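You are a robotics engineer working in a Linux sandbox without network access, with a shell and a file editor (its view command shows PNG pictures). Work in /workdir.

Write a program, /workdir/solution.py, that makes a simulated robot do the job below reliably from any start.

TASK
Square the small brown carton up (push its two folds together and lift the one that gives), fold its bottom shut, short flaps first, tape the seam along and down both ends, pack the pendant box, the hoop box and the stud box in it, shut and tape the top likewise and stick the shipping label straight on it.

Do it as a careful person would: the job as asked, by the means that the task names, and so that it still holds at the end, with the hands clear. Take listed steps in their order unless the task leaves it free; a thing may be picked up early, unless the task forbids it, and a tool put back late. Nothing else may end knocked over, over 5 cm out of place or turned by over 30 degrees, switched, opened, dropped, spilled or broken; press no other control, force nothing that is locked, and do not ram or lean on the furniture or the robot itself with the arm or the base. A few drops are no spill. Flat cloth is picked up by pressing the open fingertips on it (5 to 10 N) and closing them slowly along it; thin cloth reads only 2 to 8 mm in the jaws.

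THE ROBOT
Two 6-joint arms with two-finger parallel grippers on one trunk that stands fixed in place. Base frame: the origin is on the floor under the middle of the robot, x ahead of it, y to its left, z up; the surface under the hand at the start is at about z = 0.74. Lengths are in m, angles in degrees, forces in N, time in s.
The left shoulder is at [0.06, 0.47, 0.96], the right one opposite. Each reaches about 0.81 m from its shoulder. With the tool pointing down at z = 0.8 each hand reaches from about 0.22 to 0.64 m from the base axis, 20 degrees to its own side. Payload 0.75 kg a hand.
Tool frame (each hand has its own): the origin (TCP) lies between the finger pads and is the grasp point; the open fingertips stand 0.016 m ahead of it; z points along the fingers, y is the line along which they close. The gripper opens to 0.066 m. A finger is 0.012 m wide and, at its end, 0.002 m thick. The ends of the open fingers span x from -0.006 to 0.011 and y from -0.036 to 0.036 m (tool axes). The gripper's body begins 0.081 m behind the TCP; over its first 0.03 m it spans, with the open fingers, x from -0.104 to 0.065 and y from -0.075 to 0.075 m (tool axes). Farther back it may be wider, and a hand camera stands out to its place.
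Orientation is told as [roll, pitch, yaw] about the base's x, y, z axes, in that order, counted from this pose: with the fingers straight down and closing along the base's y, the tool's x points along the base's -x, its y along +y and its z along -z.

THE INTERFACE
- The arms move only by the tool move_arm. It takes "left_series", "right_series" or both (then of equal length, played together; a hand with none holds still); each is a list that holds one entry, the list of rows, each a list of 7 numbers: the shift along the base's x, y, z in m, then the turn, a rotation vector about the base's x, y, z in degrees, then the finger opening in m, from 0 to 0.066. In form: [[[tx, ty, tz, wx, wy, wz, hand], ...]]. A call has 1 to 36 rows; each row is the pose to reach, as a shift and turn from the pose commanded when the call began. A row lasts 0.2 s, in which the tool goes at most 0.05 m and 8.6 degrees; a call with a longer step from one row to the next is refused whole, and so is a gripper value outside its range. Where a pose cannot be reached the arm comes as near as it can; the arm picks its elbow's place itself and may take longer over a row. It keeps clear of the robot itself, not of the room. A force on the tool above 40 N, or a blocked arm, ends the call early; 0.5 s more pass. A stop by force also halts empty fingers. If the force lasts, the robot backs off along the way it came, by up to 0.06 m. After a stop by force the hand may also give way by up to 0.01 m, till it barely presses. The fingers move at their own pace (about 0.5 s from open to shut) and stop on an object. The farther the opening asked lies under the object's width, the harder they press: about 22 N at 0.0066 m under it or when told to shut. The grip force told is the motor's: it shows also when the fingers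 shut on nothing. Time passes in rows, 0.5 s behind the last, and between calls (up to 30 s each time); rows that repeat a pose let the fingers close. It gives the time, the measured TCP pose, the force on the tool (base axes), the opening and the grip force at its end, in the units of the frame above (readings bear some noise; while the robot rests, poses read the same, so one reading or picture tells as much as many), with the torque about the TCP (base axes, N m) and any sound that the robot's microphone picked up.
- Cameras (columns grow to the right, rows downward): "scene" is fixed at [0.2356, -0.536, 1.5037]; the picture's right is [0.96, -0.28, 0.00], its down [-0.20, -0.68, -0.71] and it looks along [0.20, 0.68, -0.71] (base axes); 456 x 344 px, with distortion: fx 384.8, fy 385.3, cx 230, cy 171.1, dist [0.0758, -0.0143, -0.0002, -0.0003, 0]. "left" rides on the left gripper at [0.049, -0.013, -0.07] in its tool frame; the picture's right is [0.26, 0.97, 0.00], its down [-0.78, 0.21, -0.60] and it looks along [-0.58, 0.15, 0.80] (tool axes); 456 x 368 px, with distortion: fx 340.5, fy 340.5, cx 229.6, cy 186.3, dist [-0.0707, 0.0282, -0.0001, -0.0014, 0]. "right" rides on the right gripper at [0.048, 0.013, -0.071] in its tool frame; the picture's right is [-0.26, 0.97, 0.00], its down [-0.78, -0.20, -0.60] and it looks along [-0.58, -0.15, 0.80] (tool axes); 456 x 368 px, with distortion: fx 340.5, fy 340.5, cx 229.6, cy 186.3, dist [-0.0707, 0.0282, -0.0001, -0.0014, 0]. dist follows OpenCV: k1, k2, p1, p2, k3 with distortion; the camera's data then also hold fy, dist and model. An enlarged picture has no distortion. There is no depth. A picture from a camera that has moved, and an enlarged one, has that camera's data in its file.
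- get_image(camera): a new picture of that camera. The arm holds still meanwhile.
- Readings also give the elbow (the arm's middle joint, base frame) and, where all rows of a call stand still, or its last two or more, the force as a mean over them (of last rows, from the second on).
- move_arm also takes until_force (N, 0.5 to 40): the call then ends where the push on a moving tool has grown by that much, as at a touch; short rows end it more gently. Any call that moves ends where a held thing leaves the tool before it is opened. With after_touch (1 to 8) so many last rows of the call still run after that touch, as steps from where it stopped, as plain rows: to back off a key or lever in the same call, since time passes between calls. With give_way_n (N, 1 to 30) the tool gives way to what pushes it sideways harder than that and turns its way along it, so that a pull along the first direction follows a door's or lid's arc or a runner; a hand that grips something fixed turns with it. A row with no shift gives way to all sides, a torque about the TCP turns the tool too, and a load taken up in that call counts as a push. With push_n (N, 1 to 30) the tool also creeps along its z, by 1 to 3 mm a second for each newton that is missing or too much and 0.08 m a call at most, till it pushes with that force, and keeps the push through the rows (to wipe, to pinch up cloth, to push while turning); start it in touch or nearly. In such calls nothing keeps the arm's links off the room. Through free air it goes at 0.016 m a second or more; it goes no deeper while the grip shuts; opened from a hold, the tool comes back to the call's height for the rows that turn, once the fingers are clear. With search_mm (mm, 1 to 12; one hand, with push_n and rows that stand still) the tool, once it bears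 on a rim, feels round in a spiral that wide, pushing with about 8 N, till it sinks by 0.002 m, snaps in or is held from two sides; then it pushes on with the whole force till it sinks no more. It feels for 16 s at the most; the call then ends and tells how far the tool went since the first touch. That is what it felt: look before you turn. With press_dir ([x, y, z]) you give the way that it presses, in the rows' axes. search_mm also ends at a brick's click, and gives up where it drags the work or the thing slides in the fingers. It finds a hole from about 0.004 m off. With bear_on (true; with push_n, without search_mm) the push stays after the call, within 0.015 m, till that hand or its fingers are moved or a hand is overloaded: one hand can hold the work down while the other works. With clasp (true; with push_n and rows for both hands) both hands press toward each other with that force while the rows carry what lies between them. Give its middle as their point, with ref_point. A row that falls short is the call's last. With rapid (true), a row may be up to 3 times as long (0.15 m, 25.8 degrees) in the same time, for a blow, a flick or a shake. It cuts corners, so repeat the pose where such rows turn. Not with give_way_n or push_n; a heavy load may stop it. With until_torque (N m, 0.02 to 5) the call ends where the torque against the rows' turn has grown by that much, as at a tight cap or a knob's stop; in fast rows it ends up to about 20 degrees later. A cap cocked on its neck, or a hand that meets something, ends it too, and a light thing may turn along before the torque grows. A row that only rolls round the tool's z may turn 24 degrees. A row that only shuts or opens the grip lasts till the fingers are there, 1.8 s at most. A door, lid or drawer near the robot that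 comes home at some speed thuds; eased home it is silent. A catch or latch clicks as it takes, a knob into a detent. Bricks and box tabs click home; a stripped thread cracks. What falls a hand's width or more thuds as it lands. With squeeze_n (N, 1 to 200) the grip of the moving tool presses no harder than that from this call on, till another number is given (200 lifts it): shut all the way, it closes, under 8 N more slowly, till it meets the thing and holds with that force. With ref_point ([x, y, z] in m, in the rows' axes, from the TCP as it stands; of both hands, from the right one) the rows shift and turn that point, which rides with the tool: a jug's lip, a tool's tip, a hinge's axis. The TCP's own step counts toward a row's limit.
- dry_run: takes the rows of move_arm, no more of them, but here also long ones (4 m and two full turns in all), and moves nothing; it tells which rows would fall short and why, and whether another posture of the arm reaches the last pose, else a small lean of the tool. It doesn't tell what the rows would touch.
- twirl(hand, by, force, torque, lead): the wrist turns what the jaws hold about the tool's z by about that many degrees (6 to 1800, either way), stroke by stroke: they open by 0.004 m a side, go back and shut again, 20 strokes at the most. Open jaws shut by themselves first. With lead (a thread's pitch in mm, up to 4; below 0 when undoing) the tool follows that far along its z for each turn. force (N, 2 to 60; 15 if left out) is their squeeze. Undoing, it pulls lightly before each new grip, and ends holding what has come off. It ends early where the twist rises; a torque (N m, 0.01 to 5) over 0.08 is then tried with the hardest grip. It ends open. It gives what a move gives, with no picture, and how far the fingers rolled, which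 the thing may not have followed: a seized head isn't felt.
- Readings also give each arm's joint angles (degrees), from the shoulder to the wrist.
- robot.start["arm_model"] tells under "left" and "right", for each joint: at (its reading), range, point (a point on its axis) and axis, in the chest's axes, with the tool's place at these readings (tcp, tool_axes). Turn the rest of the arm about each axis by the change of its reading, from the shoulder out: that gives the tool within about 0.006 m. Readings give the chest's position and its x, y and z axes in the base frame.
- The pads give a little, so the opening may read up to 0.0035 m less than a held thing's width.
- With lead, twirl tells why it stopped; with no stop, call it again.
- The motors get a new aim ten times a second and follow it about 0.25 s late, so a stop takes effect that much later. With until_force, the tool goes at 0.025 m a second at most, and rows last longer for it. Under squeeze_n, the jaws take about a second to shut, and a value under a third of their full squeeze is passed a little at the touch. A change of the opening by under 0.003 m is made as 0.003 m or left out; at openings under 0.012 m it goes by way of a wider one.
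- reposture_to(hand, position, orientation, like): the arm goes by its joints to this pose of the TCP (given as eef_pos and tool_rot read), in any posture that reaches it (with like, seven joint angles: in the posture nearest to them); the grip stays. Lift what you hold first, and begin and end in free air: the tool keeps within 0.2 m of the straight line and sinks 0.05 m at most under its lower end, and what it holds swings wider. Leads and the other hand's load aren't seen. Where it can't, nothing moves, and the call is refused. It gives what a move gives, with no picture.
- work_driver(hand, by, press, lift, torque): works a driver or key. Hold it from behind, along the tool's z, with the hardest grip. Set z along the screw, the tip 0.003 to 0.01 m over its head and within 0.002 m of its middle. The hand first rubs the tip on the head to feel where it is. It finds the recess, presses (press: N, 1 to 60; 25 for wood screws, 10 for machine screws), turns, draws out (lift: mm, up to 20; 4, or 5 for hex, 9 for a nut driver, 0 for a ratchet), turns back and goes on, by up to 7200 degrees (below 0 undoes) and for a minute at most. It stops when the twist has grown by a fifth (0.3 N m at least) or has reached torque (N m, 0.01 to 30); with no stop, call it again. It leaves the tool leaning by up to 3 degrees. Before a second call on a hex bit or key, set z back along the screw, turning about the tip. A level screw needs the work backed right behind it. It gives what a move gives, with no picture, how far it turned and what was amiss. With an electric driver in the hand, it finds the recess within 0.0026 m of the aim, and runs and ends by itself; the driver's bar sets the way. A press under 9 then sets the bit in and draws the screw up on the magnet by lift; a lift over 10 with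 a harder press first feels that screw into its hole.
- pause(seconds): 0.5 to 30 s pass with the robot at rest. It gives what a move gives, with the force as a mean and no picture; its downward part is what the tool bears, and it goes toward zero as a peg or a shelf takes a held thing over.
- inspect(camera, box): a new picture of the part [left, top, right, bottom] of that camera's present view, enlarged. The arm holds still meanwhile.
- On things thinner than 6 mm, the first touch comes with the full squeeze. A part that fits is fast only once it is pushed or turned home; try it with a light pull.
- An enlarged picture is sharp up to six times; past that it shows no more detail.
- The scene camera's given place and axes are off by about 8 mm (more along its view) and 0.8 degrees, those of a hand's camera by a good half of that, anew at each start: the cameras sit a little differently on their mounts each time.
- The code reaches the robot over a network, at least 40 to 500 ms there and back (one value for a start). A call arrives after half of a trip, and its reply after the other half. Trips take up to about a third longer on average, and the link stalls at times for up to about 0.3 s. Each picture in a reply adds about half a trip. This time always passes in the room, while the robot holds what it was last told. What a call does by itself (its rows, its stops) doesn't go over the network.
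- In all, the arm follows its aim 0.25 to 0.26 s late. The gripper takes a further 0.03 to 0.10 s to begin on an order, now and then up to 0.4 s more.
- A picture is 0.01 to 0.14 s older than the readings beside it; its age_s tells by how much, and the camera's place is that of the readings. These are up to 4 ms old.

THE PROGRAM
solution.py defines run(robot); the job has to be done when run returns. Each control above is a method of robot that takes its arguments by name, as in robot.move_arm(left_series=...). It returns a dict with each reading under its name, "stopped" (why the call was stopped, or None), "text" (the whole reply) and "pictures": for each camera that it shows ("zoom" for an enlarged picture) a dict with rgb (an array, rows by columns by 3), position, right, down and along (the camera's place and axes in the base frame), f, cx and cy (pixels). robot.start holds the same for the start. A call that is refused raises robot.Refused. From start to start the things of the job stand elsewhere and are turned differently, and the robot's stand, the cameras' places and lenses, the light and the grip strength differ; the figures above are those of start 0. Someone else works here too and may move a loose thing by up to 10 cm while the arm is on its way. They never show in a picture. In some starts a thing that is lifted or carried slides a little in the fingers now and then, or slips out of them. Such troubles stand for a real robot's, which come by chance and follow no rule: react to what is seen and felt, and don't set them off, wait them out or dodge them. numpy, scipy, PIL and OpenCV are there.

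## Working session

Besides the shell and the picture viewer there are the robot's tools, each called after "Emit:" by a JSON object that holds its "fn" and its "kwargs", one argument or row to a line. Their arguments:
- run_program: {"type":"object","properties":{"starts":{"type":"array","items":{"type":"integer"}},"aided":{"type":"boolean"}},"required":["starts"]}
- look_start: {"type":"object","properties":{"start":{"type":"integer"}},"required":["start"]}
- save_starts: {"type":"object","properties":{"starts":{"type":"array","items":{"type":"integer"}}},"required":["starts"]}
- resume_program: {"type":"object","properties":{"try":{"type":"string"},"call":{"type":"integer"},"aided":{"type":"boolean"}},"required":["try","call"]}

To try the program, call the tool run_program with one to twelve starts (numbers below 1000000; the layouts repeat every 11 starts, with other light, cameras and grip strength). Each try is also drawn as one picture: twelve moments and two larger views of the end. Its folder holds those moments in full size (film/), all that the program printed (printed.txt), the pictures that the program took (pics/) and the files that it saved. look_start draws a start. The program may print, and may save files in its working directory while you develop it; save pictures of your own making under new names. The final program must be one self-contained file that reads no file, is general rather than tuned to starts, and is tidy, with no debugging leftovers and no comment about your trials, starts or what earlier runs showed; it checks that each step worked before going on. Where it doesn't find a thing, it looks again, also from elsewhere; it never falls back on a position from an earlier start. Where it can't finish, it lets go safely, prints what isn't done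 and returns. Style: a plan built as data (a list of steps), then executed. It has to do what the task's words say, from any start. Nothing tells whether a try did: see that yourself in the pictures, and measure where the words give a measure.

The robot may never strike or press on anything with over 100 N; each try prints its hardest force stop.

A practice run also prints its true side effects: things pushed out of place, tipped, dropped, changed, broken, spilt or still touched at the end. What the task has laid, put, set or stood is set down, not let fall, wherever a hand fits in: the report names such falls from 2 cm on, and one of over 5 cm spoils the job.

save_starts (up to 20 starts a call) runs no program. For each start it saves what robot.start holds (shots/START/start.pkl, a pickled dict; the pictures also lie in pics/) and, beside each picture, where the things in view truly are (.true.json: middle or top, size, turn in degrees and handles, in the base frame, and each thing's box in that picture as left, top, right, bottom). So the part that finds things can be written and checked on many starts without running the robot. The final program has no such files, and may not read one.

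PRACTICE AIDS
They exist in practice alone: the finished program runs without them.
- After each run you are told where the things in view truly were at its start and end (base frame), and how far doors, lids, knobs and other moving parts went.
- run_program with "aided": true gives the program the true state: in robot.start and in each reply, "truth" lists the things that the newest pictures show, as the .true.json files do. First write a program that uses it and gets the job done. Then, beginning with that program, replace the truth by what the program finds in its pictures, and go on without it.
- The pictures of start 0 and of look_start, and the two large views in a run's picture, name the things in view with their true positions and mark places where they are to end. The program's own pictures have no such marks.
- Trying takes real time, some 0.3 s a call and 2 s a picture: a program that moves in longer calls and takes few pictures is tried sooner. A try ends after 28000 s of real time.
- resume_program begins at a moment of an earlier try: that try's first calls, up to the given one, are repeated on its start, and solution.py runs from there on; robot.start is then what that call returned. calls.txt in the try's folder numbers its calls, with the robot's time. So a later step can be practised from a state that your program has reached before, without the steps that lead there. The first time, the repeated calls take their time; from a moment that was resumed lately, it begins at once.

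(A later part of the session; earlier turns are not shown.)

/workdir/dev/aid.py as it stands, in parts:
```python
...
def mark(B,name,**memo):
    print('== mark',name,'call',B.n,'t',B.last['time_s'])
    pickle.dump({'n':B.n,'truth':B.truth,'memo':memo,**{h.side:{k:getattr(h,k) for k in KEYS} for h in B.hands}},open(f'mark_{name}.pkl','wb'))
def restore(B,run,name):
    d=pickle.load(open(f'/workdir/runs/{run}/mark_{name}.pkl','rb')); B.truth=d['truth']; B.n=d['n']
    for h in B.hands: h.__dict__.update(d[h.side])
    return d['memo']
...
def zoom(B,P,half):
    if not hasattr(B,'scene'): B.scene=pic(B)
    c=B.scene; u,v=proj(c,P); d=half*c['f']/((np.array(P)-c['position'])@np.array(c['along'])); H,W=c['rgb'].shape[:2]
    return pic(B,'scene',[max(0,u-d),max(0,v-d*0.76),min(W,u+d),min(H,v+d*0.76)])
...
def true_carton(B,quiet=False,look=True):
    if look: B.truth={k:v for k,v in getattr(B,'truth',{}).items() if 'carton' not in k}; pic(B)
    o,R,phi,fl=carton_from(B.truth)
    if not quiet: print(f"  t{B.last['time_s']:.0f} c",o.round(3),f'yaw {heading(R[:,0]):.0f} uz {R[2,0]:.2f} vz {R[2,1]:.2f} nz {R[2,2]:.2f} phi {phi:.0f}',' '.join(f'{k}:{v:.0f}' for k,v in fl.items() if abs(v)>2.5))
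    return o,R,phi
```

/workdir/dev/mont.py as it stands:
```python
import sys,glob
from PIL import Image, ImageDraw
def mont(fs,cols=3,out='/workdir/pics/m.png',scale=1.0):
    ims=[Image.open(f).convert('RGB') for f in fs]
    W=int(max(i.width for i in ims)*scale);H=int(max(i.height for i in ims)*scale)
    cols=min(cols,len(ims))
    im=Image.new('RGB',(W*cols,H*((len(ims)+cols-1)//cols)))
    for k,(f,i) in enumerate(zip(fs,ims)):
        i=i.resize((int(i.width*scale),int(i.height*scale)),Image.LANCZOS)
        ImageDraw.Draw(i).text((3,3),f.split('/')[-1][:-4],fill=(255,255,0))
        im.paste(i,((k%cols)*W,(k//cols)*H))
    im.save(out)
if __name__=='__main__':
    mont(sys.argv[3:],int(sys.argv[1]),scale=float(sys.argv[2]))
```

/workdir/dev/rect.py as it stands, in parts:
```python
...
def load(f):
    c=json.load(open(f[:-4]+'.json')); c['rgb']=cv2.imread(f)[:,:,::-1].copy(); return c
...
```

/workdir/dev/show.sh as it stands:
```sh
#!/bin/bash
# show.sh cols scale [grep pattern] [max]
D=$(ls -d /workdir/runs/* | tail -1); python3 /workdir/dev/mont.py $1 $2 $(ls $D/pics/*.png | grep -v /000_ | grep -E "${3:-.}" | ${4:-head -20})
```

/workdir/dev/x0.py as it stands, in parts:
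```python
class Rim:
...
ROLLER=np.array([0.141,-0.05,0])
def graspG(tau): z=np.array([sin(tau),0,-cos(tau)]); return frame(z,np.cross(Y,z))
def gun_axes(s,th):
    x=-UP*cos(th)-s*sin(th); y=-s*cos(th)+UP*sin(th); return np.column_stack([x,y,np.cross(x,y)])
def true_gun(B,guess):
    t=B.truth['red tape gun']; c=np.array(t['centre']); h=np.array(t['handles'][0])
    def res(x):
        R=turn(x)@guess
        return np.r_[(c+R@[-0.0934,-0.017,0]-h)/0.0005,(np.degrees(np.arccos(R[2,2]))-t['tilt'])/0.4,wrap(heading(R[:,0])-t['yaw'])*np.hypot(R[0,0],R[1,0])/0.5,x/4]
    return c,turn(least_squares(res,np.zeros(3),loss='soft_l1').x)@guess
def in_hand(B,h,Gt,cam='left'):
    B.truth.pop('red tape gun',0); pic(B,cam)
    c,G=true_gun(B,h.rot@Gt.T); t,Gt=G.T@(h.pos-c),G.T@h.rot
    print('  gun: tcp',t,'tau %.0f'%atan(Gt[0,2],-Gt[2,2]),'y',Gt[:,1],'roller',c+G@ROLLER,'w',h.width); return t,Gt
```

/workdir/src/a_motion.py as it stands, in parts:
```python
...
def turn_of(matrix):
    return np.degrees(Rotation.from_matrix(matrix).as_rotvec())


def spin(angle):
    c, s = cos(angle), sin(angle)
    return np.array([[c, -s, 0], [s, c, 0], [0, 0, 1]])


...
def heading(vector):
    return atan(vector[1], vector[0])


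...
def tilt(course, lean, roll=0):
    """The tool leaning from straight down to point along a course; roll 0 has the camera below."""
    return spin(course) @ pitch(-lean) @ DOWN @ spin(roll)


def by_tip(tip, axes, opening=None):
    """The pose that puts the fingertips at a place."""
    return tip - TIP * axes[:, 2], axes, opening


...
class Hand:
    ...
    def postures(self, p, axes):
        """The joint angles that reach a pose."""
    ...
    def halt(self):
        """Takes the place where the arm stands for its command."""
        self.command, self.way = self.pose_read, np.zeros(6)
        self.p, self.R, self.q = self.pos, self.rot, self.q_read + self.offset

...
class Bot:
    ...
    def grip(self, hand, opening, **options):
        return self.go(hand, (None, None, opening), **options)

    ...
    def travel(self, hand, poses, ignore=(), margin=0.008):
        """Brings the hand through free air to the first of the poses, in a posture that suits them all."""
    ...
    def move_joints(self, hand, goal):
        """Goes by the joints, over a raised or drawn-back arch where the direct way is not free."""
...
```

```bash
cd /workdir; cat > dev/x.py <<'E'
exec(open('/workdir/dev/x0.py').read())
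def run(robot):
    B=Bot(robot); L,R=B.hands; m=restore(B,'052_start7','ready'); t,Gt=m['t'],m['Gt']
    K=Rim(B,0.9035)
    def at(u,z,th,n=0): G=gun_axes(-K.u,th); return K.c+u*K.u+n*K.n+(0.006+z)*UP+G@(t-ROLLER),G@Gt
    B.hop(L,[q for q in L.postures(*at(0.145,0,8)) if q[4]>0][0])
    B.fly(L,at(0.15,0.1,8),at(0.0,0.12,20),at(-0.07,0.1,22))
    print([q.round() for q in L.postures(*at(-0.06,0.1,55))],L.q)
    B.move_joints(L,[q for q in L.postures(*at(-0.06,0.1,55)) if q[4]<0][0]); t,Gt=in_hand(B,L,Gt,'scene')
    def step(*a,look=0):
        B.go(L,*[at(*k) for k in a],step=0.005,swing=2); pic(B); c,G=true_gun(B,L.rot@Gt.T); r=c+G@ROLLER-K.c
        print(a[-1],'roller u %.4f n %.4f z %.4f'%(r@K.u,r@K.n,r[2]-0.006),'G',turn_of(G@gun_axes(-K.u,a[-1][2]).T).round(),L); true_carton(B,look=False)
        if look: zoom(B,K.c-0.09*K.u,0.09)
    B.go(R,(R.p-0.012*UP,),step=0.004); print(R)
    B.fly(L,at(-0.05,0.03,55))
    step((-0.05,-0.014,55)); step((-0.1,-0.014,60),look=1); mark(B,'edge',t=t,Gt=Gt)
    step((-0.122,-0.008,63)); step((-0.122,-0.014,65)); step((-0.105,-0.03,65),look=1);  step((-0.095,-0.055,65),look=1); mark(B,'wall',t=t,Gt=Gt)
    step((-0.095,-0.055,55)); step((-0.095,-0.055,48)); step((-0.1,-0.055,42),look=1)
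    step((-0.14,-0.055,45)); step((-0.18,-0.0,45),look=1)
E
```

```text
(no output)
```

Emit:
{"fn": "resume_program", "kwargs": {
  "try": "052_start7",
  "call": 230,
  "aided": true
}}

```text
start 7: the program crashed; ended at 286 s after 2 calls; force stops 0; side effects: order carton back bottom is still touched; order carton front bottom is still touched; tape gun is still touched; picture: runs/056_start7/film.png
truly, at the start (base frame, m): pendant box middle [0.26, -0.044, 0.757], turned 0.0 degrees; small brown carton inside top [0.33, 0.275, 0.818], turned -90.0 degrees; hoop box middle [0.549, 0.082, 0.757], turned -180.0 degrees; stud box middle [0.413, -0.146, 0.757], turned 34.0 degrees; shipping label middle [0.563, -0.05, 0.815], turned -90.0 degrees; small brown carton right wall middle [0.37, 0.1, 0.744], turned to 2.0 degrees (shut 90.0, open 0.0); small brown carton left wall middle [0.37, 0.3, 0.748], turned to 2.0 degrees (shut 90.0, open 0.0); small brown carton back wall middle [0.37, 0.125, 0.751], turned to 178.0 degrees (shut 90.0, open 0.0); small brown carton right bottom flap middle [0.29, 0.1, 0.744], turned to -0.0 degrees (shut 90.0, open 0.0); small brown carton left top flap middle [0.45, 0.3, 0.748], turned to 0.0 degrees (shut 90.0, open 0.0); small brown carton front top flap middle [0.454, 0.275, 0.742], turned to 0.0 degrees (shut 90.0, open 0.0); small brown carton back bottom flap middle [0.286, 0.125, 0.751], turned to 0.0 degrees (shut 90.0, open 0.0); small brown carton right top flap middle [0.45, 0.1, 0.744], turned to -0.0 degrees (shut 90.0, open 0.0); small brown carton left bottom flap middle [0.29, 0.3, 0.748], turned to 0.0 degrees (shut 90.0, open 0.0); small brown carton back top flap middle [0.454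, 0.125, 0.751], turned to 0.0 degrees (shut 90.0, open 0.0); small brown carton front bottom flap middle [0.286, 0.275, 0.742], turned to 0.0 degrees (shut 90.0, open 0.0)
truly, at the end (base frame, m): small brown carton middle [0.291, 0.135, 0.861], turned -102.0 degrees; small brown carton inside top [0.366, 0.119, 0.901], turned -102.0 degrees; hoop box middle [0.549, 0.082, 0.757], turned -180.0 degrees; shipping label middle [0.563, -0.05, 0.815], turned -90.0 degrees; small brown carton front bottom flap middle [0.328, 0.127, 0.908], turned to 88.5 degrees (shut 90.0, open 0.0); small brown carton back bottom flap middle [0.402, 0.105, 0.907], turned to 89.6 degrees (shut 90.0, open 0.0); small brown carton right bottom flap middle [0.353, 0.053, 0.903], turned to 89.7 degrees (shut 90.0, open 0.0); red tape gun middle [0.323, -0.057, 1.054], turned -115.0 degrees; small brown carton left bottom flap middle [0.377, 0.178, 0.903], turned to 89.7 degrees (shut 90.0, open 0.0); small brown carton back wall middle [0.44, 0.097, 0.861], turned to 92.6 degrees (shut 90.0, open 0.0); small brown carton right wall middle [0.344, 0.016, 0.861], turned to 87.4 degrees (shut 90.0, open 0.0); small brown carton front top flap middle [0.291, 0.135, 0.778], turned to 0.5 degrees (shut 90.0, open 0.0); small brown carton right top flap middle [0.344, 0.016, 0.781], turned to -0.0 degrees (shut 90.0, open 0.0); label feeder middle [0.601, -0.05, 0.777], turned -90.0 degrees; leaflet middle [0.739, 0.28, 0.873], turned -90.0 degrees
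truly, parts that move: small brown carton right wall turns from 90 (shut) to 0 (open) degrees: 2 at the start, 2 to 87.4 on the way, 87.4 at the end; small brown carton left wall turns from 90 (shut) to 0 (open) degrees: 2 at the start, 2 to 2 on the way, 2 at the end; small brown carton back wall turns from 90 (shut) to 0 (open) degrees: 178 at the start, 92.6 to 178 on the way, 92.6 at the end; small brown carton right bottom flap turns from 90 (shut) to 0 (open) degrees: -0 at the start, -0 to 89.7 on the way, 89.7 at the end; small brown carton left top flap turns from 90 (shut) to 0 (open) degrees: 0 at the start, 0 to 0 on the way, 0 at the end; small brown carton front top flap turns from 90 (shut) to 0 (open) degrees: 0 at the start, 0 to 0.5 on the way, 0.5 at the end; small brown carton back bottom flap turns from 90 (shut) to 0 (open) degrees: 0 at the start, 0 to 89.6 on the way, 89.6 at the end; small brown carton right top flap turns from 90 (shut) to 0 (open) degrees: -0 at the start, -0 to -0 on the way, -0 at the end
  t284 c [0.376 0.106 0.861] yaw -103 uz -0.00 vz -1.00 nz -0.00 phi 87 bB:90 fB:88 lB:90 rB:90
Traceback (most recent call last):
  File "<string>", line 7, in run
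  File "/workdir/src/a_motion.py", line 296, in fly
    return self.play({hand: poses}, free=True, **options)
           ~~~~~~~~~^^^^^^^^^^^^^^^^^^^^^^^^^^^^^^^^^^^^^
  File "/workdir/src/a_motion.py", line 257, in play
    rows = {h: self.rows(h, poses) for h, poses in zip(hands, dense)}
               ~~~~~~~~~^^^^^^^^^^
  File "/workdir/src/a_motion.py", line 281, in rows
    raise Failed(f'the {hand.side} hand cannot reach {np.round(poses[len(path)][0], 3)}')
<run_path>.Failed: the left hand cannot reach [ 0.34  -0.049  1.198]
```

```bash
cd /workdir; cat > dev/x.py <<'E'
exec(open('/workdir/dev/x0.py').read())
def run(robot):
    B=Bot(robot); L,R=B.hands; m=restore(B,'055_start7','mid'); t,Gt=m['t'],m['Gt']
    K=Rim(B,0.9035)
    def at(u,z,th,n=0): G=gun_axes(-K.u,th); return K.c+u*K.u+n*K.n+(0.006+z)*UP+G@(t-ROLLER),G@Gt
    A=tilt(heading(-K.u),80,180); T=[by_tip(K.c+0.16*K.u-0.045*UP,A,OPEN),by_tip(K.c+0.107*K.u-0.045*UP,A,OPEN)]
    B.travel(R,T,ignore=['carton']); B.fly(R,(R.p,)); B.fly(R,T[1],step=0.01); print(R)
    B.fly(L,at(-0.055,0.04,22),step=0.01)
    goal=[q for q in L.postures(*at(-0.065,0.04,50)) if q[4]<0][0]; q0=L.q; rl=Gt.T@(ROLLER-t); P=K.c-0.06*K.u+0.046*UP
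    for f in np.linspace(0,1,6)[1:]:
        q=q0+(goal-q0)*f
        def res(x): p,A=L.fk(np.r_[x,q[3:]]); return p+A@rl-P
        B.hop(L,np.r_[least_squares(res,q[:3]).x,q[3:]])
    def step(*a,look=0):
        B.go(L,*[at(*k) for k in a],step=0.005,swing=2); pic(B); c,G=true_gun(B,L.rot@Gt.T); r=c+G@ROLLER-K.c
        print(a[-1],'roller u %.4f n %.4f z %.4f'%(r@K.u,r@K.n,r[2]-0.006),'G',turn_of(G@gun_axes(-K.u,a[-1][2]).T).round(),L); true_carton(B,look=False)
        if look: zoom(B,K.c-0.09*K.u,0.09)
    B.fly(L,at(-0.065,0.03,55)); zoom(B,K.c-0.09*K.u,0.09)
    step((-0.065,-0.014,55)); step((-0.1,-0.014,60),look=1); mark(B,'edge',t=t,Gt=Gt)
    step((-0.122,-0.008,63)); step((-0.122,-0.014,65)); step((-0.105,-0.03,65),look=1);  step((-0.095,-0.055,65),look=1); mark(B,'wall',t=t,Gt=Gt)
    step((-0.095,-0.055,55)); step((-0.095,-0.055,48)); step((-0.1,-0.055,42),look=1)
    step((-0.14,-0.055,45)); step((-0.18,-0.0,45),look=1)
E
```

```text
(no output)
```

Emit:
{"fn": "resume_program", "kwargs": {
  "try": "055_start7",
  "call": 258,
  "aided": true
}}

```text
start 7: the program ran to its end; ended at 361 s after 43 calls; force stops 0; side effects: order carton right is still touched; tape gun is still touched; picture: runs/057_start7/film.png
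truly, at the start (base frame, m): pendant box middle [0.26, -0.044, 0.757], turned 0.0 degrees; small brown carton inside top [0.33, 0.275, 0.818], turned -90.0 degrees; hoop box middle [0.549, 0.082, 0.757], turned -180.0 degrees; stud box middle [0.413, -0.146, 0.757], turned 34.0 degrees; shipping label middle [0.563, -0.05, 0.815], turned -90.0 degrees; small brown carton right wall middle [0.37, 0.1, 0.744], turned to 2.0 degrees (shut 90.0, open 0.0); small brown carton left wall middle [0.37, 0.3, 0.748], turned to 2.0 degrees (shut 90.0, open 0.0); small brown carton back wall middle [0.37, 0.125, 0.751], turned to 178.0 degrees (shut 90.0, open 0.0); small brown carton right bottom flap middle [0.29, 0.1, 0.744], turned to -0.0 degrees (shut 90.0, open 0.0); small brown carton left top flap middle [0.45, 0.3, 0.748], turned to 0.0 degrees (shut 90.0, open 0.0); small brown carton front top flap middle [0.454, 0.275, 0.742], turned to 0.0 degrees (shut 90.0, open 0.0); small brown carton back bottom flap middle [0.286, 0.125, 0.751], turned to 0.0 degrees (shut 90.0, open 0.0); small brown carton right top flap middle [0.45, 0.1, 0.744], turned to -0.0 degrees (shut 90.0, open 0.0); small brown carton left bottom flap middle [0.29, 0.3, 0.748], turned to 0.0 degrees (shut 90.0, open 0.0); small brown carton back top flap middle [0.454, 0.125, 0.751], turned to 0.0 degrees (shut 90.0, open 0.0); small brown carton front bottom flap middle [0.286, 0.275, 0.742], turned to 0.0 degrees (shut 90.0, open 0.0)
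truly, at the end (base frame, m): small brown carton middle [0.288, 0.135, 0.861], turned -100.0 degrees; small brown carton inside top [0.364, 0.123, 0.901], turned -100.0 degrees; hoop box middle [0.549, 0.082, 0.757], turned -180.0 degrees; shipping label middle [0.563, -0.05, 0.815], turned -90.0 degrees; small brown carton right wall middle [0.347, 0.019, 0.861], turned to 87.4 degrees (shut 90.0, open 0.0); small brown carton right bottom flap middle [0.354, 0.056, 0.903], turned to 89.7 degrees (shut 90.0, open 0.0); red tape gun middle [0.419, 0.353, 1.043], turned -103.0 degrees; small brown carton right top flap middle [0.346, 0.019, 0.782], turned to -0.0 degrees (shut 90.0, open 0.0); small brown carton back bottom flap middle [0.401, 0.11, 0.907], turned to 90.0 degrees (shut 90.0, open 0.0); small brown carton front bottom flap middle [0.326, 0.129, 0.907], turned to 90.0 degrees (shut 90.0, open 0.0); small brown carton back wall middle [0.439, 0.103, 0.861], turned to 92.6 degrees (shut 90.0, open 0.0); small brown carton front top flap middle [0.289, 0.135, 0.778], turned to 0.8 degrees (shut 90.0, open 0.0); small brown carton left bottom flap middle [0.372, 0.182, 0.903], turned to 89.7 degrees (shut 90.0, open 0.0); small brown carton left wall middle [0.381, 0.22, 0.861], turned to 87.4 degrees (shut 90.0, open 0.0); label feeder middle [0.601, -0.05, 0.777], turned -90.0 degrees; black fan pendant middle [0.505, -0.315, 0.77], turned -90.0 degrees
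truly, parts that move: small brown carton right wall turns from 90 (shut) to 0 (open) degrees: 2 at the start, 2 to 87.4 on the way, 87.4 at the end; small brown carton left wall turns from 90 (shut) to 0 (open) degrees: 2 at the start, 2 to 87.4 on the way, 87.4 at the end; small brown carton back wall turns from 90 (shut) to 0 (open) degrees: 178 at the start, 92.6 to 178 on the way, 92.6 at the end; small brown carton right bottom flap turns from 90 (shut) to 0 (open) degrees: -0 at the start, -0 to 90 on the way, 89.7 at the end; small brown carton left top flap turns from 90 (shut) to 0 (open) degrees: 0 at the start, 0 to 0 on the way, 0 at the end; small brown carton front top flap turns from 90 (shut) to 0 (open) degrees: 0 at the start, -1.6 to 0.9 on the way, 0.8 at the end; small brown carton back bottom flap turns from 90 (shut) to 0 (open) degrees: 0 at the start, 0 to 90.3 on the way, 90 at the end; small brown carton right top flap turns from 90 (shut) to 0 (open) degrees: -0 at the start, -0 to -0 on the way, -0 at the end
6] w 0.0222
  t337 c [0.377 0.11  0.861] yaw -103 uz 0.00 vz -1.00 nz -0.00 phi 87 bB:90 fB:90 lB:90 rB:90
   # heard: rip
(-0.1, -0.014, 60) roller u -0.0835 n 0.0012 z 0.0113 G [-6.  4. -1.] l [0.437 0.341 1.027] lag [ 4 -3  8] F [-5 -2  3] w 0.0227
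  t340 c [0.377 0.11  0.861] yaw -103 uz 0.00 vz -1.00 nz -0.00 phi 87 bB:90 fB:90 lB:90 rB:90
== mark edge call 279 t 339.6
   # heard: rip
(-0.122, -0.008, 63) roller u -0.1200 n 0.0012 z -0.0056 G [-0.  2. -1.] l [0.444 0.371 1.019] lag [5 0 1] F [-4 -3 -2] w 0.0217
  t342 c [0.377 0.11  0.861] yaw -102 uz 0.00 vz -1.00 nz -0.00 phi 87 bB:90 fB:90 lB:90 rB:90
(-0.122, -0.014, 65) roller u -0.1203 n -0.0005 z -0.0131 G [-0.  2. -1.] l [0.443 0.375 1.006] lag [ 4  0 -1] F [ 0 -2  1] w 0.0217
  t344 c [0.377 0.11  0.861] yaw -102 uz 0.00 vz -1.00 nz -0.00 phi 87 bB:90 fB:90 lB:90 rB:90
   # heard: rip
(-0.105, -0.03, 65) roller u -0.1165 n 0.0012 z -0.0344 G [ 2.  2. -0.] l [0.442 0.368 0.989] lag [ 6 10 -1] F [1 6 1] w 0.0220
  t345 c [0.374 0.11  0.861] yaw -101 uz -0.00 vz -1.00 nz -0.00 phi 87 bB:90 fB:90 lB:90 rB:90
   # heard: rip
(-0.095, -0.055, 65) roller u -0.1180 n 0.0014 z -0.0693 G [ 5.  1. -1.] l [0.442 0.362 0.963] lag [ 8 13 -2] F [2 7 0] w 0.0225
  t348 c [0.374 0.11  0.861] yaw -101 uz -0.00 vz -1.00 nz -0.00 phi 87 bB:90 fB:90 lB:90 rB:90
== mark wall call 289 t 347.7
(-0.095, -0.055, 55) roller u -0.1178 n -0.0015 z -0.0660 G [ 6.  1. -2.] l [0.437 0.337 0.991] lag [8 9 1] F [  1   6 -10] w 0.0227
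  t350 c [0.374 0.11  0.861] yaw -101 uz -0.00 vz -1.00 nz -0.00 phi 87 bB:90 fB:90 lB:90 rB:90
(-0.095, -0.055, 48) roller u -0.1170 n -0.0034 z -0.0640 G [ 6.  1. -1.] l [0.43  0.319 1.006] lag [5 8 1] F [ 2  5 -9] w 0.0227
  t352 c [0.374 0.11  0.861] yaw -101 uz -0.00 vz -1.00 nz -0.00 phi 87 bB:90 fB:90 lB:90 rB:90
   # heard: snap
(-0.1, -0.055, 42) roller u -0.1188 n -0.0021 z -0.0598 G [ 5.  1. -1.] l [0.428 0.306 1.019] lag [6 7 3] F [ 1  4 -6] w 0.0227
  t354 c [0.374 0.11  0.861] yaw -101 uz -0.00 vz -1.00 nz -0.00 phi 87 bB:90 fB:90 lB:90 rB:90
(-0.14, -0.055, 45) roller u -0.1478 n -0.0005 z -0.0647 G [4. 1. 0.] l [0.436 0.345 1.009] lag [ 2 -1 -1] F [-7 -1 -3] w 0.0225
  t357 c [0.374 0.11  0.861] yaw -101 uz 0.00 vz -1.00 nz -0.00 phi 87 bB:90 fB:90 lB:90 rB:90
(-0.18, -0.0, 45) roller u -0.1851 n 0.0012 z -0.0048 G [ 3.  0. -1.] l [0.444 0.384 1.067] lag [ 1 -2  1] F [ 1 -2 -9] w 0.0225
  t361 c [0.374 0.11  0.861] yaw -101 uz 0.00 vz -1.00 nz -0.00 phi 87 bB:90 fB:90 lB:90 rB:90
```

```bash
cd /workdir; cp dev/x.py dev/x057.py; head -8 runs/057_start7/printed.txt | cut -c1-180; bash dev/show.sh 3 0.8 zoom 'tail -6'
```

```text
  t315 c [0.376 0.107 0.861] yaw -103 uz 0.00 vz -1.00 nz -0.00 phi 87 bB:90 fB:90 lB:90 rB:90
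r [ 0.351 -0.011  0.863] lag [2 1 1] F [-7 -8  4] w 0.0660
   # heard: rip
(-0.065, -0.014, 55) roller u -0.0497 n 0.0003 z 0.0122 G [-6.  4.  0.] l [0.427 0.299 1.042] lag [ 5  0 11] F [1 1 6] w 0.0222
  t337 c [0.377 0.11  0.861] yaw -103 uz 0.00 vz -1.00 nz -0.00 phi 87 bB:90 fB:90 lB:90 rB:90
   # heard: rip
(-0.1, -0.014, 60) roller u -0.0835 n 0.0012 z 0.0113 G [-6.  4. -1.] l [0.437 0.341 1.027] lag [ 4 -3  8] F [-5 -2  3] w 0.0227
  t340 c [0.377 0.11  0.861] yaw -103 uz 0.00 vz -1.00 nz -0.00 phi 87 bB:90 fB:90 lB:90 rB:90
```

View /workdir/pics/m.png

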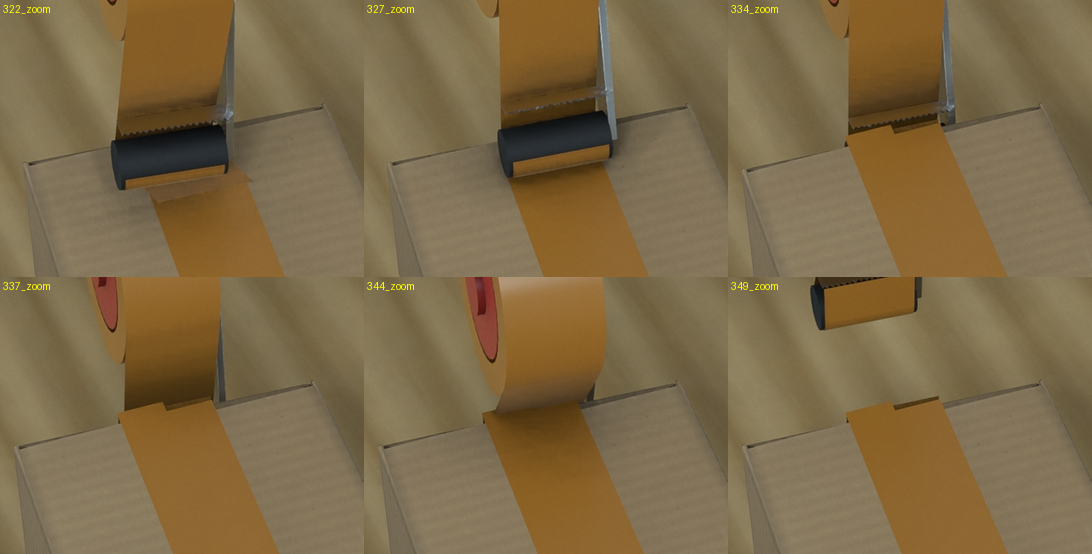

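View /workdir/runs/057_start7/film.png

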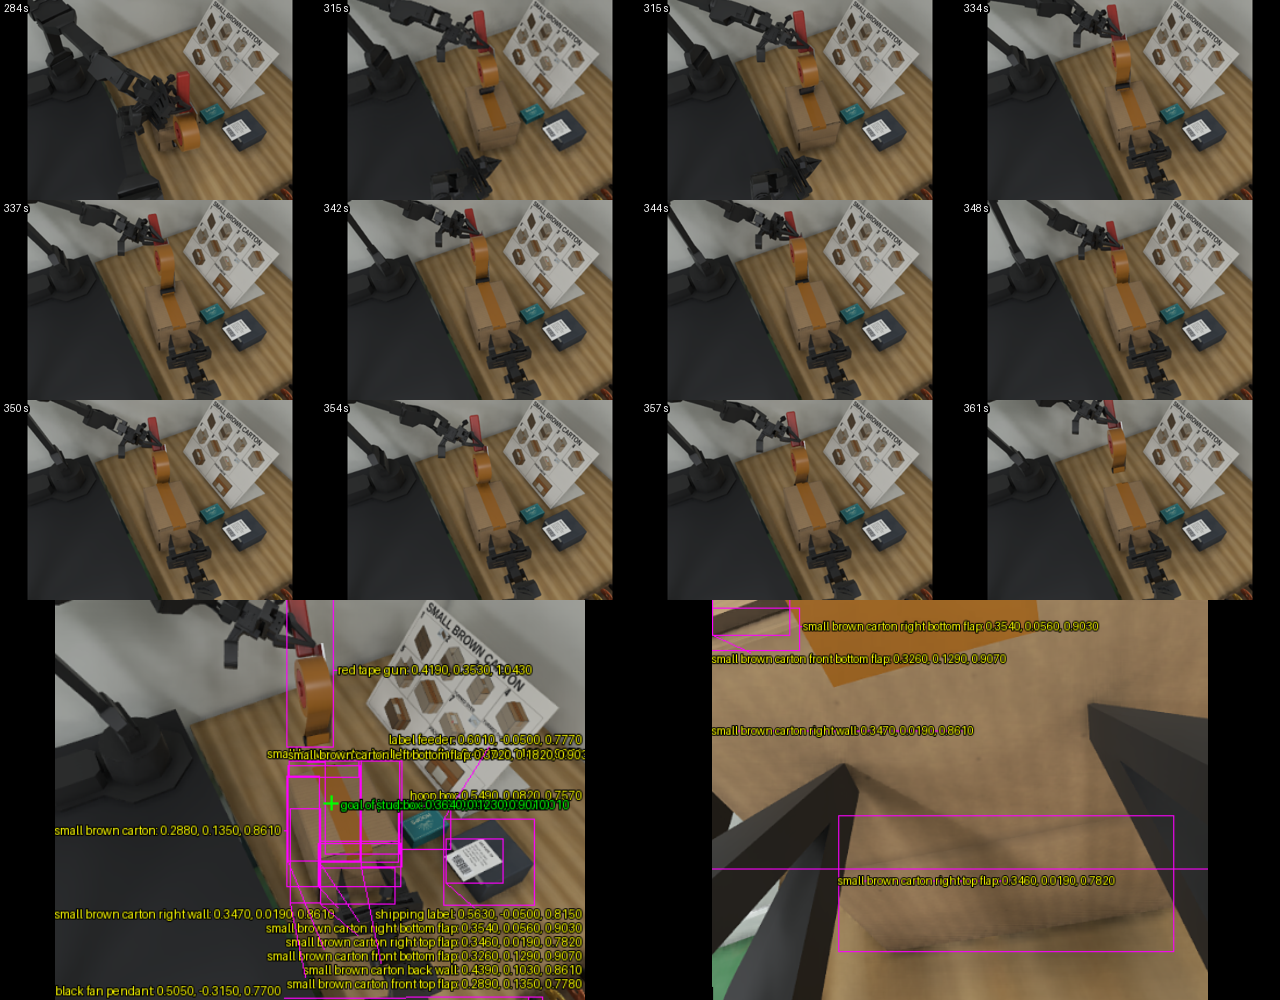

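```bash
cd /workdir; cat runs/050_start7/printed.txt | cut -c1-200; tail -3 runs/057_start7/calls.txt | cut -c1-200; python3 - <<'E'
import json,glob,pickle,numpy as np
for k in range(11):
    S=pickle.load(open(f'/workdir/shots/{k}/start.pkl','rb')); c=S['pictures']['scene']
    T={}
    for f in glob.glob(f'/workdir/shots/{k}/pics/*.true.json'):
        for t in json.load(open(f))['things']: T[t['name']]=t
    g=T.get('red tape gun'); i=T.get('small brown carton inside'); 
    print(k,'cam',np.round(c['position'],2),np.round(c['along'],2),round(c['f']),c['rgb'].shape,'gun',g and (g['centre'],g['yaw']),'blank',i and (i['top'][:2],i['yaw']))
    print('    ',[(n[:5],T[n]['centre'][:2],T[n]['yaw']) for n in T if n.endswith(' box') or n=='shipping label'])
E
ls runs | head -12
```

```text
  t229 c [0.344 0.014 0.861] yaw -106 uz -0.00 vz -1.00 nz -0.00 phi 88 bB:38 fB:53 lB:89 rB:88
  t242 c [0.369 0.108 0.861] yaw -104 uz -0.00 vz -1.00 nz -0.00 phi 88 bB:38 fB:53 lB:89 rB:88
[   6.441  -16.541  151.276  112.873  -10.82  -101.997]
l [0.379 0.468 0.766] lag [ 3 -1  1] F [-5  0  8] w 0.0500
  gun: tcp [-0.048 -0.014 -0.001] tau 39 y [ 0.01   0.999 -0.038] roller [0.567 0.465 0.831] w 0.022
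  gun: tcp [-0.049 -0.015 -0.001] tau 39 y [ 0.003  0.999 -0.044] roller [0.569 0.461 0.907] w 0.0217
l [0.376 0.468 0.897] lag [ 1 -1  2] F [ 1  2 -2] w 0.0217 [  6.441 -14.416 152.143  97.113 -10.038 -85.975]
[  75.475   26.532   67.576  -48.939   65.676 -101.599] [  33.06   -19.841  123.875   14.879   17.779 -151.62 ]
[ 75.475  26.532  67.576 131.061 -65.676  78.401] [ 40.14  -17.629 120.586 171.019 -19.691  52.362]
== mark gun call 208 t 257.2
299 360.6 s move_arm
300 360.8 s get_image
301 361.0 s inspect
0 cam [ 0.24 -0.54  1.5 ] [ 0.2   0.68 -0.71] 385 (344, 456, 3) gun None blank ([0.482, 0.287], -123.0)
     [('penda', [0.341, -0.163], 95.0), ('hoop ', [0.337, -0.034], -151.0), ('stud ', [0.439, -0.15], 72.0), ('shipp', [0.536, -0.062], -85.0)]
1 cam [-0.04 -0.3   1.65] [ 0.42  0.44 -0.79] 353 (344, 456, 3) gun None blank ([0.376, 0.25], -82.0)
     [('penda', [0.272, -0.022], 99.0), ('hoop ', [0.381, -0.129], -95.0), ('stud ', [0.269, -0.157], 151.0), ('shipp', [0.536, -0.104], -77.0)]
2 cam [-0.03 -0.36  1.5 ] [ 0.51  0.55 -0.67] 443 (344, 456, 3) gun None blank ([0.413, 0.228], -64.0)
     [('penda', [0.477, -0.169], 6.0), ('hoop ', [0.354, 0.016], -90.0), ('stud ', [0.539, -0.058], -76.0), ('shipp', [0.619, -0.081], -91.0)]
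3 cam [ 0.46 -0.6   1.39] [-0.14  0.8  -0.59] 365 (344, 456, 3) gun None blank ([0.486, 0.291], -127.0)
     [('penda', [0.304, -0.074], 21.0), ('hoop ', [0.433, -0.074], -76.0), ('stud ', [0.525, -0.069], 97.0), ('shipp', [0.609, -0.041], -96.0)]
4 cam [-0.02  0.44  2.08] [ 0.37 -0.14 -0.92] 454 (344, 456, 3) gun ([0.404, 0.604, 0.769], 10.0) blank ([0.391, 0.392], -127.0)
     [('penda', [0.44, 0.081], 13.0), ('hoop ', [0.287, -0.03], 49.0), ('stud ', [0.482, -0.109], 145.0), ('shipp', [0.594, 0.053], -101.0)]
5 cam [-0.07 -0.22  1.61] [ 0.41  0.41 -0.81] 376 (344, 456, 3) gun None blank ([0.28, 0.275], -90.0)
     [('penda', [0.284, -0.09], -120.0), ('hoop ', [0.411, -0.108], -145.0), ('stud ', [0.503, 0.13], 129.0), ('shipp', [0.513, -0.05], -90.0)]
6 cam [0.23 0.04 1.8 ] [ 0.17 -0.01 -0.99] 361 (344, 456, 3) gun None blank ([0.464, 0.245], -84.0)
     [('penda', [0.326, -0.148], -89.0), ('hoop ', [0.521, -0.03], 5.0), ('stud ', [0.41, -0.189], -104.0), ('shipp', [0.622, -0.084], -106.0)]
7 cam [ 0.1  -0.36  1.65] [ 0.27  0.53 -0.8 ] 426 (344, 456, 3) gun None blank ([0.33, 0.275], -90.0)
     [('penda', [0.26, -0.044], 0.0), ('hoop ', [0.549, 0.082], -180.0), ('stud ', [0.413, -0.146], 34.0), ('shipp', [0.563, -0.05], -90.0)]
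8 cam [ 0.21 -0.09  1.74] [ 0.18  0.35 -0.92] 352 (344, 456, 3) gun None blank ([0.355, 0.357], -97.0)
     [('penda', [0.268, 0.061], 78.0), ('hoop ', [0.376, -0.038], 11.0), ('stud ', [0.581, 0.184], -147.0), ('shipp', [0.581, 0.043], -86.0)]
9 cam [-0.12 -0.5   1.79] [ 0.42  0.59 -0.69] 454 (344, 456, 3) gun None blank ([0.349, 0.346], -92.0)
     [('penda', [0.392, 0.043], -158.0), ('hoop ', [0.362, -0.093], 152.0), ('stud ', [0.539, -0.011], 48.0), ('shipp', [0.658, 0.084], -90.0)]
10 cam [-0.04 -0.35  1.54] [ 0.4   0.54 -0.74] 392 (344, 456, 3) gun ([0.354, 0.504, 0.769], 10.0) blank ([0.286, 0.181], 8.0)
     [('penda', [0.347, 0.066], 19.0), ('hoop ', [0.242, -0.111], -96.0), ('stud ', [0.395, -0.042], -25.0), ('shipp', [0.57, -0.018], -106.0)]
002_start4
003_start4
004_start4
005_start5
006_start5
007_start5
008_start5
009_start5
010_start7
011_start7
012_start7
013_start7
```

```bash
cd /workdir; python3 dev/mont.py 4 0.85 $(for k in 0 1 2 3 4 5 6 7 8 9 10; do echo shots/$k/pics/000_scene.png; done)
```

```text
(no output)
```

View /workdir/pics/m.png

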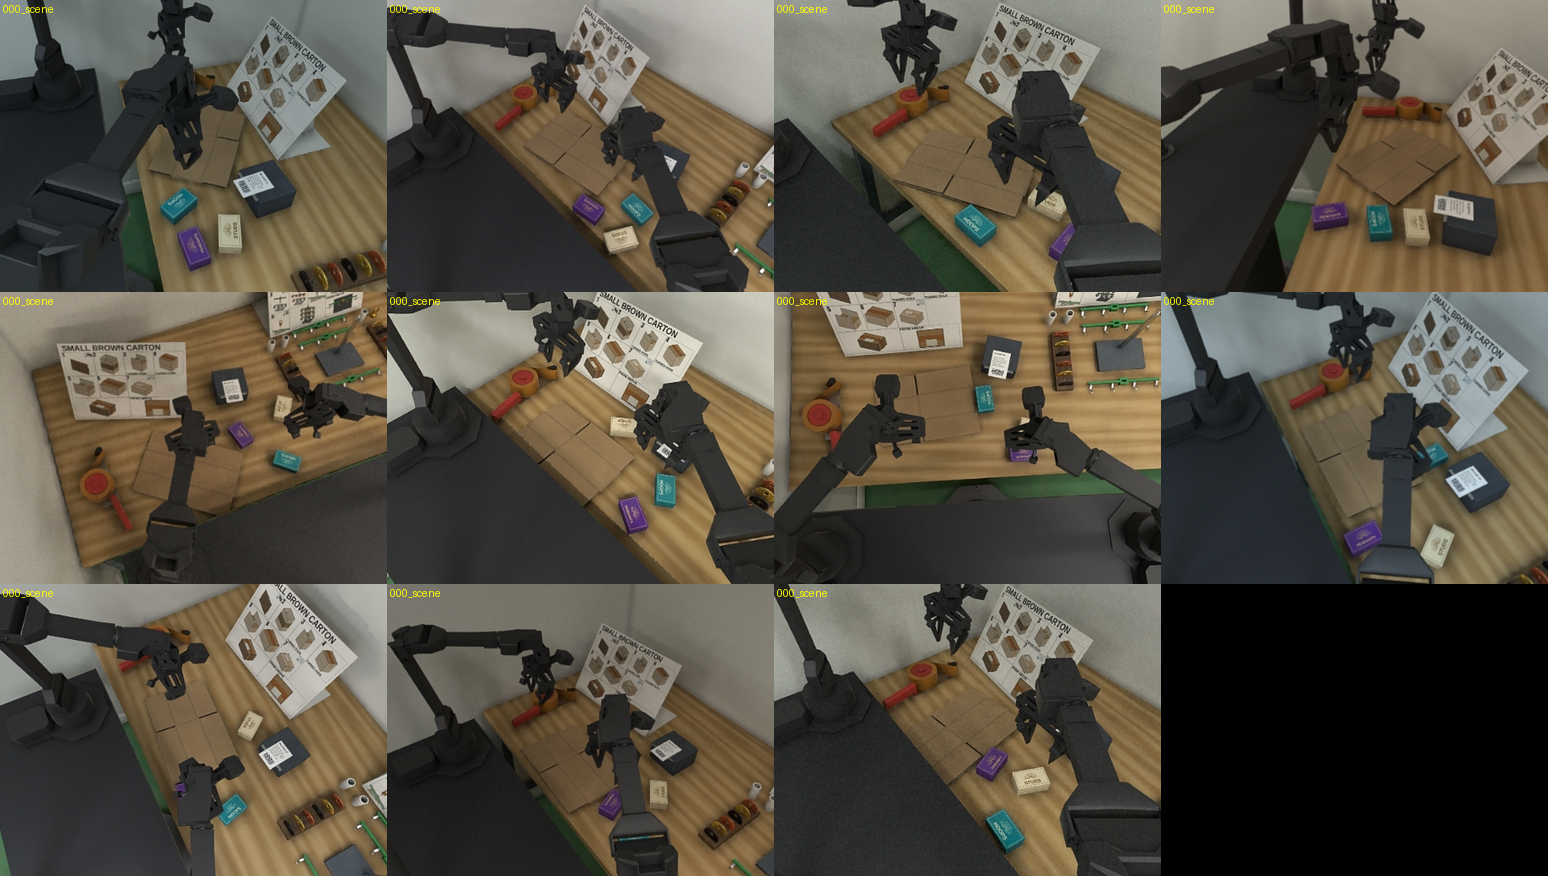

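```bash
cd /workdir; cat >> dev/x0.py <<'E'
def outline_gun(t,Gt):
    P=np.array([(x,y,z) for x,y in ((0.153,-0.0625),(0.153,-0.037),(0.07,0.05),(0.0335,0.064),(0.0335,-0.044),(-0.15,-0.017)) for z in (-0.028,0.028)])
    return (P-t)@Gt
def gun_on_table(B,cam='scene'):
    B.truth.pop('red tape gun',0); pic(B,cam); g=B.truth['red tape gun']; print('gun',g['centre'],g['yaw'],g['tilt']); return np.array(g['centre']),spin(g['yaw'])
E
cat > dev/x.py <<'E'
exec(open('/workdir/dev/x0.py').read())
def run(robot):
    B=Bot(robot); L,R=B.hands; m=restore(B,'057_start7','wall'); t,Gt=m['t'],m['Gt']; B.n=301
    L.halt(); B.hop(L,L.q-[0,5,0,0,0,0]); K=Rim(B,0.9035)
    B.fly(R,(R.p+0.05*K.u,),(R.p+0.1*K.u+0.1*UP,)); B.travel(R,[((0.33,-0.35,1.0),DOWN)])
    t,Gt=in_hand(B,L,Gt,'scene'); L.load=outline_gun(t,Gt)
    G=spin(8.5); c=np.array([0.424,0.49,0.769]); P=lambda z:(c+G@t+z*UP,G@Gt)
    print([q.round() for q in L.postures(*P(0.1))],L.q)
    B.travel(L,[P(0.1),P(0.02)],ignore=['table']); t,Gt=in_hand(B,L,Gt,'scene'); B.fly(L,P(0.03),step=0.01); B.go(L,P(-0.002),step=0.005); print(L); B.grip(L,0.05); B.go(L,P(0.08),step=0.01); L.load=np.zeros((0,3))
    B.travel(L,[((0.36,0.33,1.0),DOWN)])
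    c,G=gun_on_table(B); mark(B,'down')
    Gt=graspG(38)@spin(180); t=np.array([-0.05,-0.017,0]); P=lambda z:(c+G@t+z*UP,G@Gt,0.05)
    print([q.round() for q in L.postures(*P(0.1)[:2])],[q.round() for q in L.postures(*P(0)[:2])])
    B.travel(L,[P(0.08),P(0)],ignore=['table']); B.fly(L,P(0.035),step=0.01); print(L,L.q); B.go(L,P(0.0),step=0.005); print(L); zoom(B,c,0.22); gun_on_table(B)
    B.grip(L,0); print(L); t,Gt=in_hand(B,L,Gt,'scene'); B.fly(L,(L.p+0.1*UP,),step=0.01); t,Gt=in_hand(B,L,Gt,'scene'); pic(B,'left'); zoom(B,c+0.1*UP,0.22); L.load=outline_gun(t,Gt)
    def at(u,z,th,n=0): G=gun_axes(-K.u,th); return K.c+u*K.u+n*K.n+(0.006+z)*UP+G@(t-ROLLER),G@Gt
    print([q.round() for q in L.postures(*at(0,0.04,8))])
    B.travel(L,[at(0,0.04,8)]); t,Gt=in_hand(B,L,Gt,'scene'); print(L,L.q); pic(B,'left'); zoom(B,K.c+0.15*UP,0.25)
    mark(B,'gun',t=t,Gt=Gt)
E

```

```text
(no output)
```

Emit:
{"fn": "resume_program", "kwargs": {
  "try": "057_start7",
  "call": 301,
  "aided": true
}}

```text
start 7: the program crashed; ended at 364 s after 3 calls; force stops 0; side effects: tape gun is still touched; picture: runs/058_start7/film.png
truly, at the start (base frame, m): pendant box middle [0.26, -0.044, 0.757], turned 0.0 degrees; small brown carton inside top [0.33, 0.275, 0.818], turned -90.0 degrees; hoop box middle [0.549, 0.082, 0.757], turned -180.0 degrees; stud box middle [0.413, -0.146, 0.757], turned 34.0 degrees; shipping label middle [0.563, -0.05, 0.815], turned -90.0 degrees; small brown carton right wall middle [0.37, 0.1, 0.744], turned to 2.0 degrees (shut 90.0, open 0.0); small brown carton left wall middle [0.37, 0.3, 0.748], turned to 2.0 degrees (shut 90.0, open 0.0); small brown carton back wall middle [0.37, 0.125, 0.751], turned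 to 178.0 degrees (shut 90.0, open 0.0); small brown carton right bottom flap middle [0.29, 0.1, 0.744], turned to -0.0 degrees (shut 90.0, open 0.0); small brown carton left top flap middle [0.45, 0.3, 0.748], turned to 0.0 degrees (shut 90.0, open 0.0); small brown carton front top flap middle [0.454, 0.275, 0.742], turned to 0.0 degrees (shut 90.0, open 0.0); small brown carton back bottom flap middle [0.286, 0.125, 0.751], turned to 0.0 degrees (shut 90.0, open 0.0); small brown carton right top flap middle [0.45, 0.1, 0.744], turned to -0.0 degrees (shut 90.0, open 0.0); small brown carton left bottom flap middle [0.29, 0.3, 0.748], turned to 0.0 degrees (shut 90.0, open 0.0); small brown carton back top flap middle [0.454, 0.125, 0.751], turned to 0.0 degrees (shut 90.0, open 0.0); small brown carton front bottom flap middle [0.286, 0.275, 0.742], turned to 0.0 degrees (shut 90.0, open 0.0)
truly, at the end (base frame, m): small brown carton middle [0.288, 0.135, 0.861], turned -100.0 degrees; small brown carton inside top [0.364, 0.123, 0.901], turned -100.0 degrees; hoop box middle [0.549, 0.082, 0.757], turned -180.0 degrees; shipping label middle [0.563, -0.05, 0.815], turned -90.0 degrees; red tape gun middle [0.411, 0.35, 1.076], turned -97.0 degrees; small brown carton right wall middle [0.347, 0.019, 0.861], turned to 87.4 degrees (shut 90.0, open 0.0); small brown carton right bottom flap middle [0.354, 0.056, 0.903], turned to 89.7 degrees (shut 90.0, open 0.0); small brown carton right top flap middle [0.346, 0.019, 0.782], turned to -0.0 degrees (shut 90.0, open 0.0); small brown carton back bottom flap middle [0.401, 0.11, 0.907], turned to 89.9 degrees (shut 90.0, open 0.0); small brown carton front bottom flap middle [0.326, 0.129, 0.907], turned to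 90.0 degrees (shut 90.0, open 0.0); small brown carton back wall middle [0.439, 0.103, 0.861], turned to 92.6 degrees (shut 90.0, open 0.0); small brown carton left bottom flap middle [0.372, 0.182, 0.903], turned to 89.7 degrees (shut 90.0, open 0.0); small brown carton left wall middle [0.381, 0.22, 0.861], turned to 87.4 degrees (shut 90.0, open 0.0); small brown carton back top flap middle [0.438, 0.103, 0.778], turned to 1.2 degrees (shut 90.0, open 0.0); small brown carton front top flap middle [0.289, 0.135, 0.778], turned to 0.8 degrees (shut 90.0, open 0.0); black fan pendant middle [0.505, -0.315, 0.77], turned -90.0 degrees
truly, parts that move: small brown carton right wall turns from 90 (shut) to 0 (open) degrees: 2 at the start, 2 to 87.4 on the way, 87.4 at the end; small brown carton left wall turns from 90 (shut) to 0 (open) degrees: 2 at the start, 2 to 87.4 on the way, 87.4 at the end; small brown carton back wall turns from 90 (shut) to 0 (open) degrees: 178 at the start, 92.6 to 178 on the way, 92.6 at the end; small brown carton right bottom flap turns from 90 (shut) to 0 (open) degrees: -0 at the start, -0 to 90 on the way, 89.7 at the end; small brown carton left top flap turns from 90 (shut) to 0 (open) degrees: 0 at the start, 0 to 0 on the way, 0 at the end; small brown carton front top flap turns from 90 (shut) to 0 (open) degrees: 0 at the start, 0 to 0.9 on the way, 0.8 at the end; small brown carton back bottom flap turns from 90 (shut) to 0 (open) degrees: 0 at the start, 0 to 90.3 on the way, 89.9 at the end; small brown carton right top flap turns from 90 (shut) to 0 (open) degrees: -0 at the start, -0 to -0 on the way, -0 at the end
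  t362 c [0.374 0.11  0.861] yaw -101 uz 0.00 vz -1.00 nz -0.00 phi 87 bB:90 fB:90 lB:90 rB:90
Traceback (most recent call last):
  File "<string>", line 5, in run
  File "/workdir/src/a_motion.py", line 328, in travel
    goal = self.posture_for(hand, poses, ignore, margin)
  File "/workdir/src/a_motion.py", line 315, in posture_for
    dense = densify([(poses[0][0], poses[0][1], 0)], [poses], 0.03, 8)[0]
            ~~~~~~~^^^^^^^^^^^^^^^^^^^^^^^^^^^^^^^^^^^^^^^^^^^^^^^^^^^
  File "/workdir/src/a_motion.py", line 219, in densify
    n = max(max(norm(g[0] - c[0]) / step, norm(t) / swing) for c, g, t in zip(now, goals, turns))
  File "/workdir/src/a_motion.py", line 219, in <genexpr>
    n = max(max(norm(g[0] - c[0]) / step, norm(t) / swing) for c, g, t in zip(now, goals, turns))
                     ~~~~~^~~~~~
TypeError: unsupported operand type(s) for -: 'tuple' and 'tuple'
```

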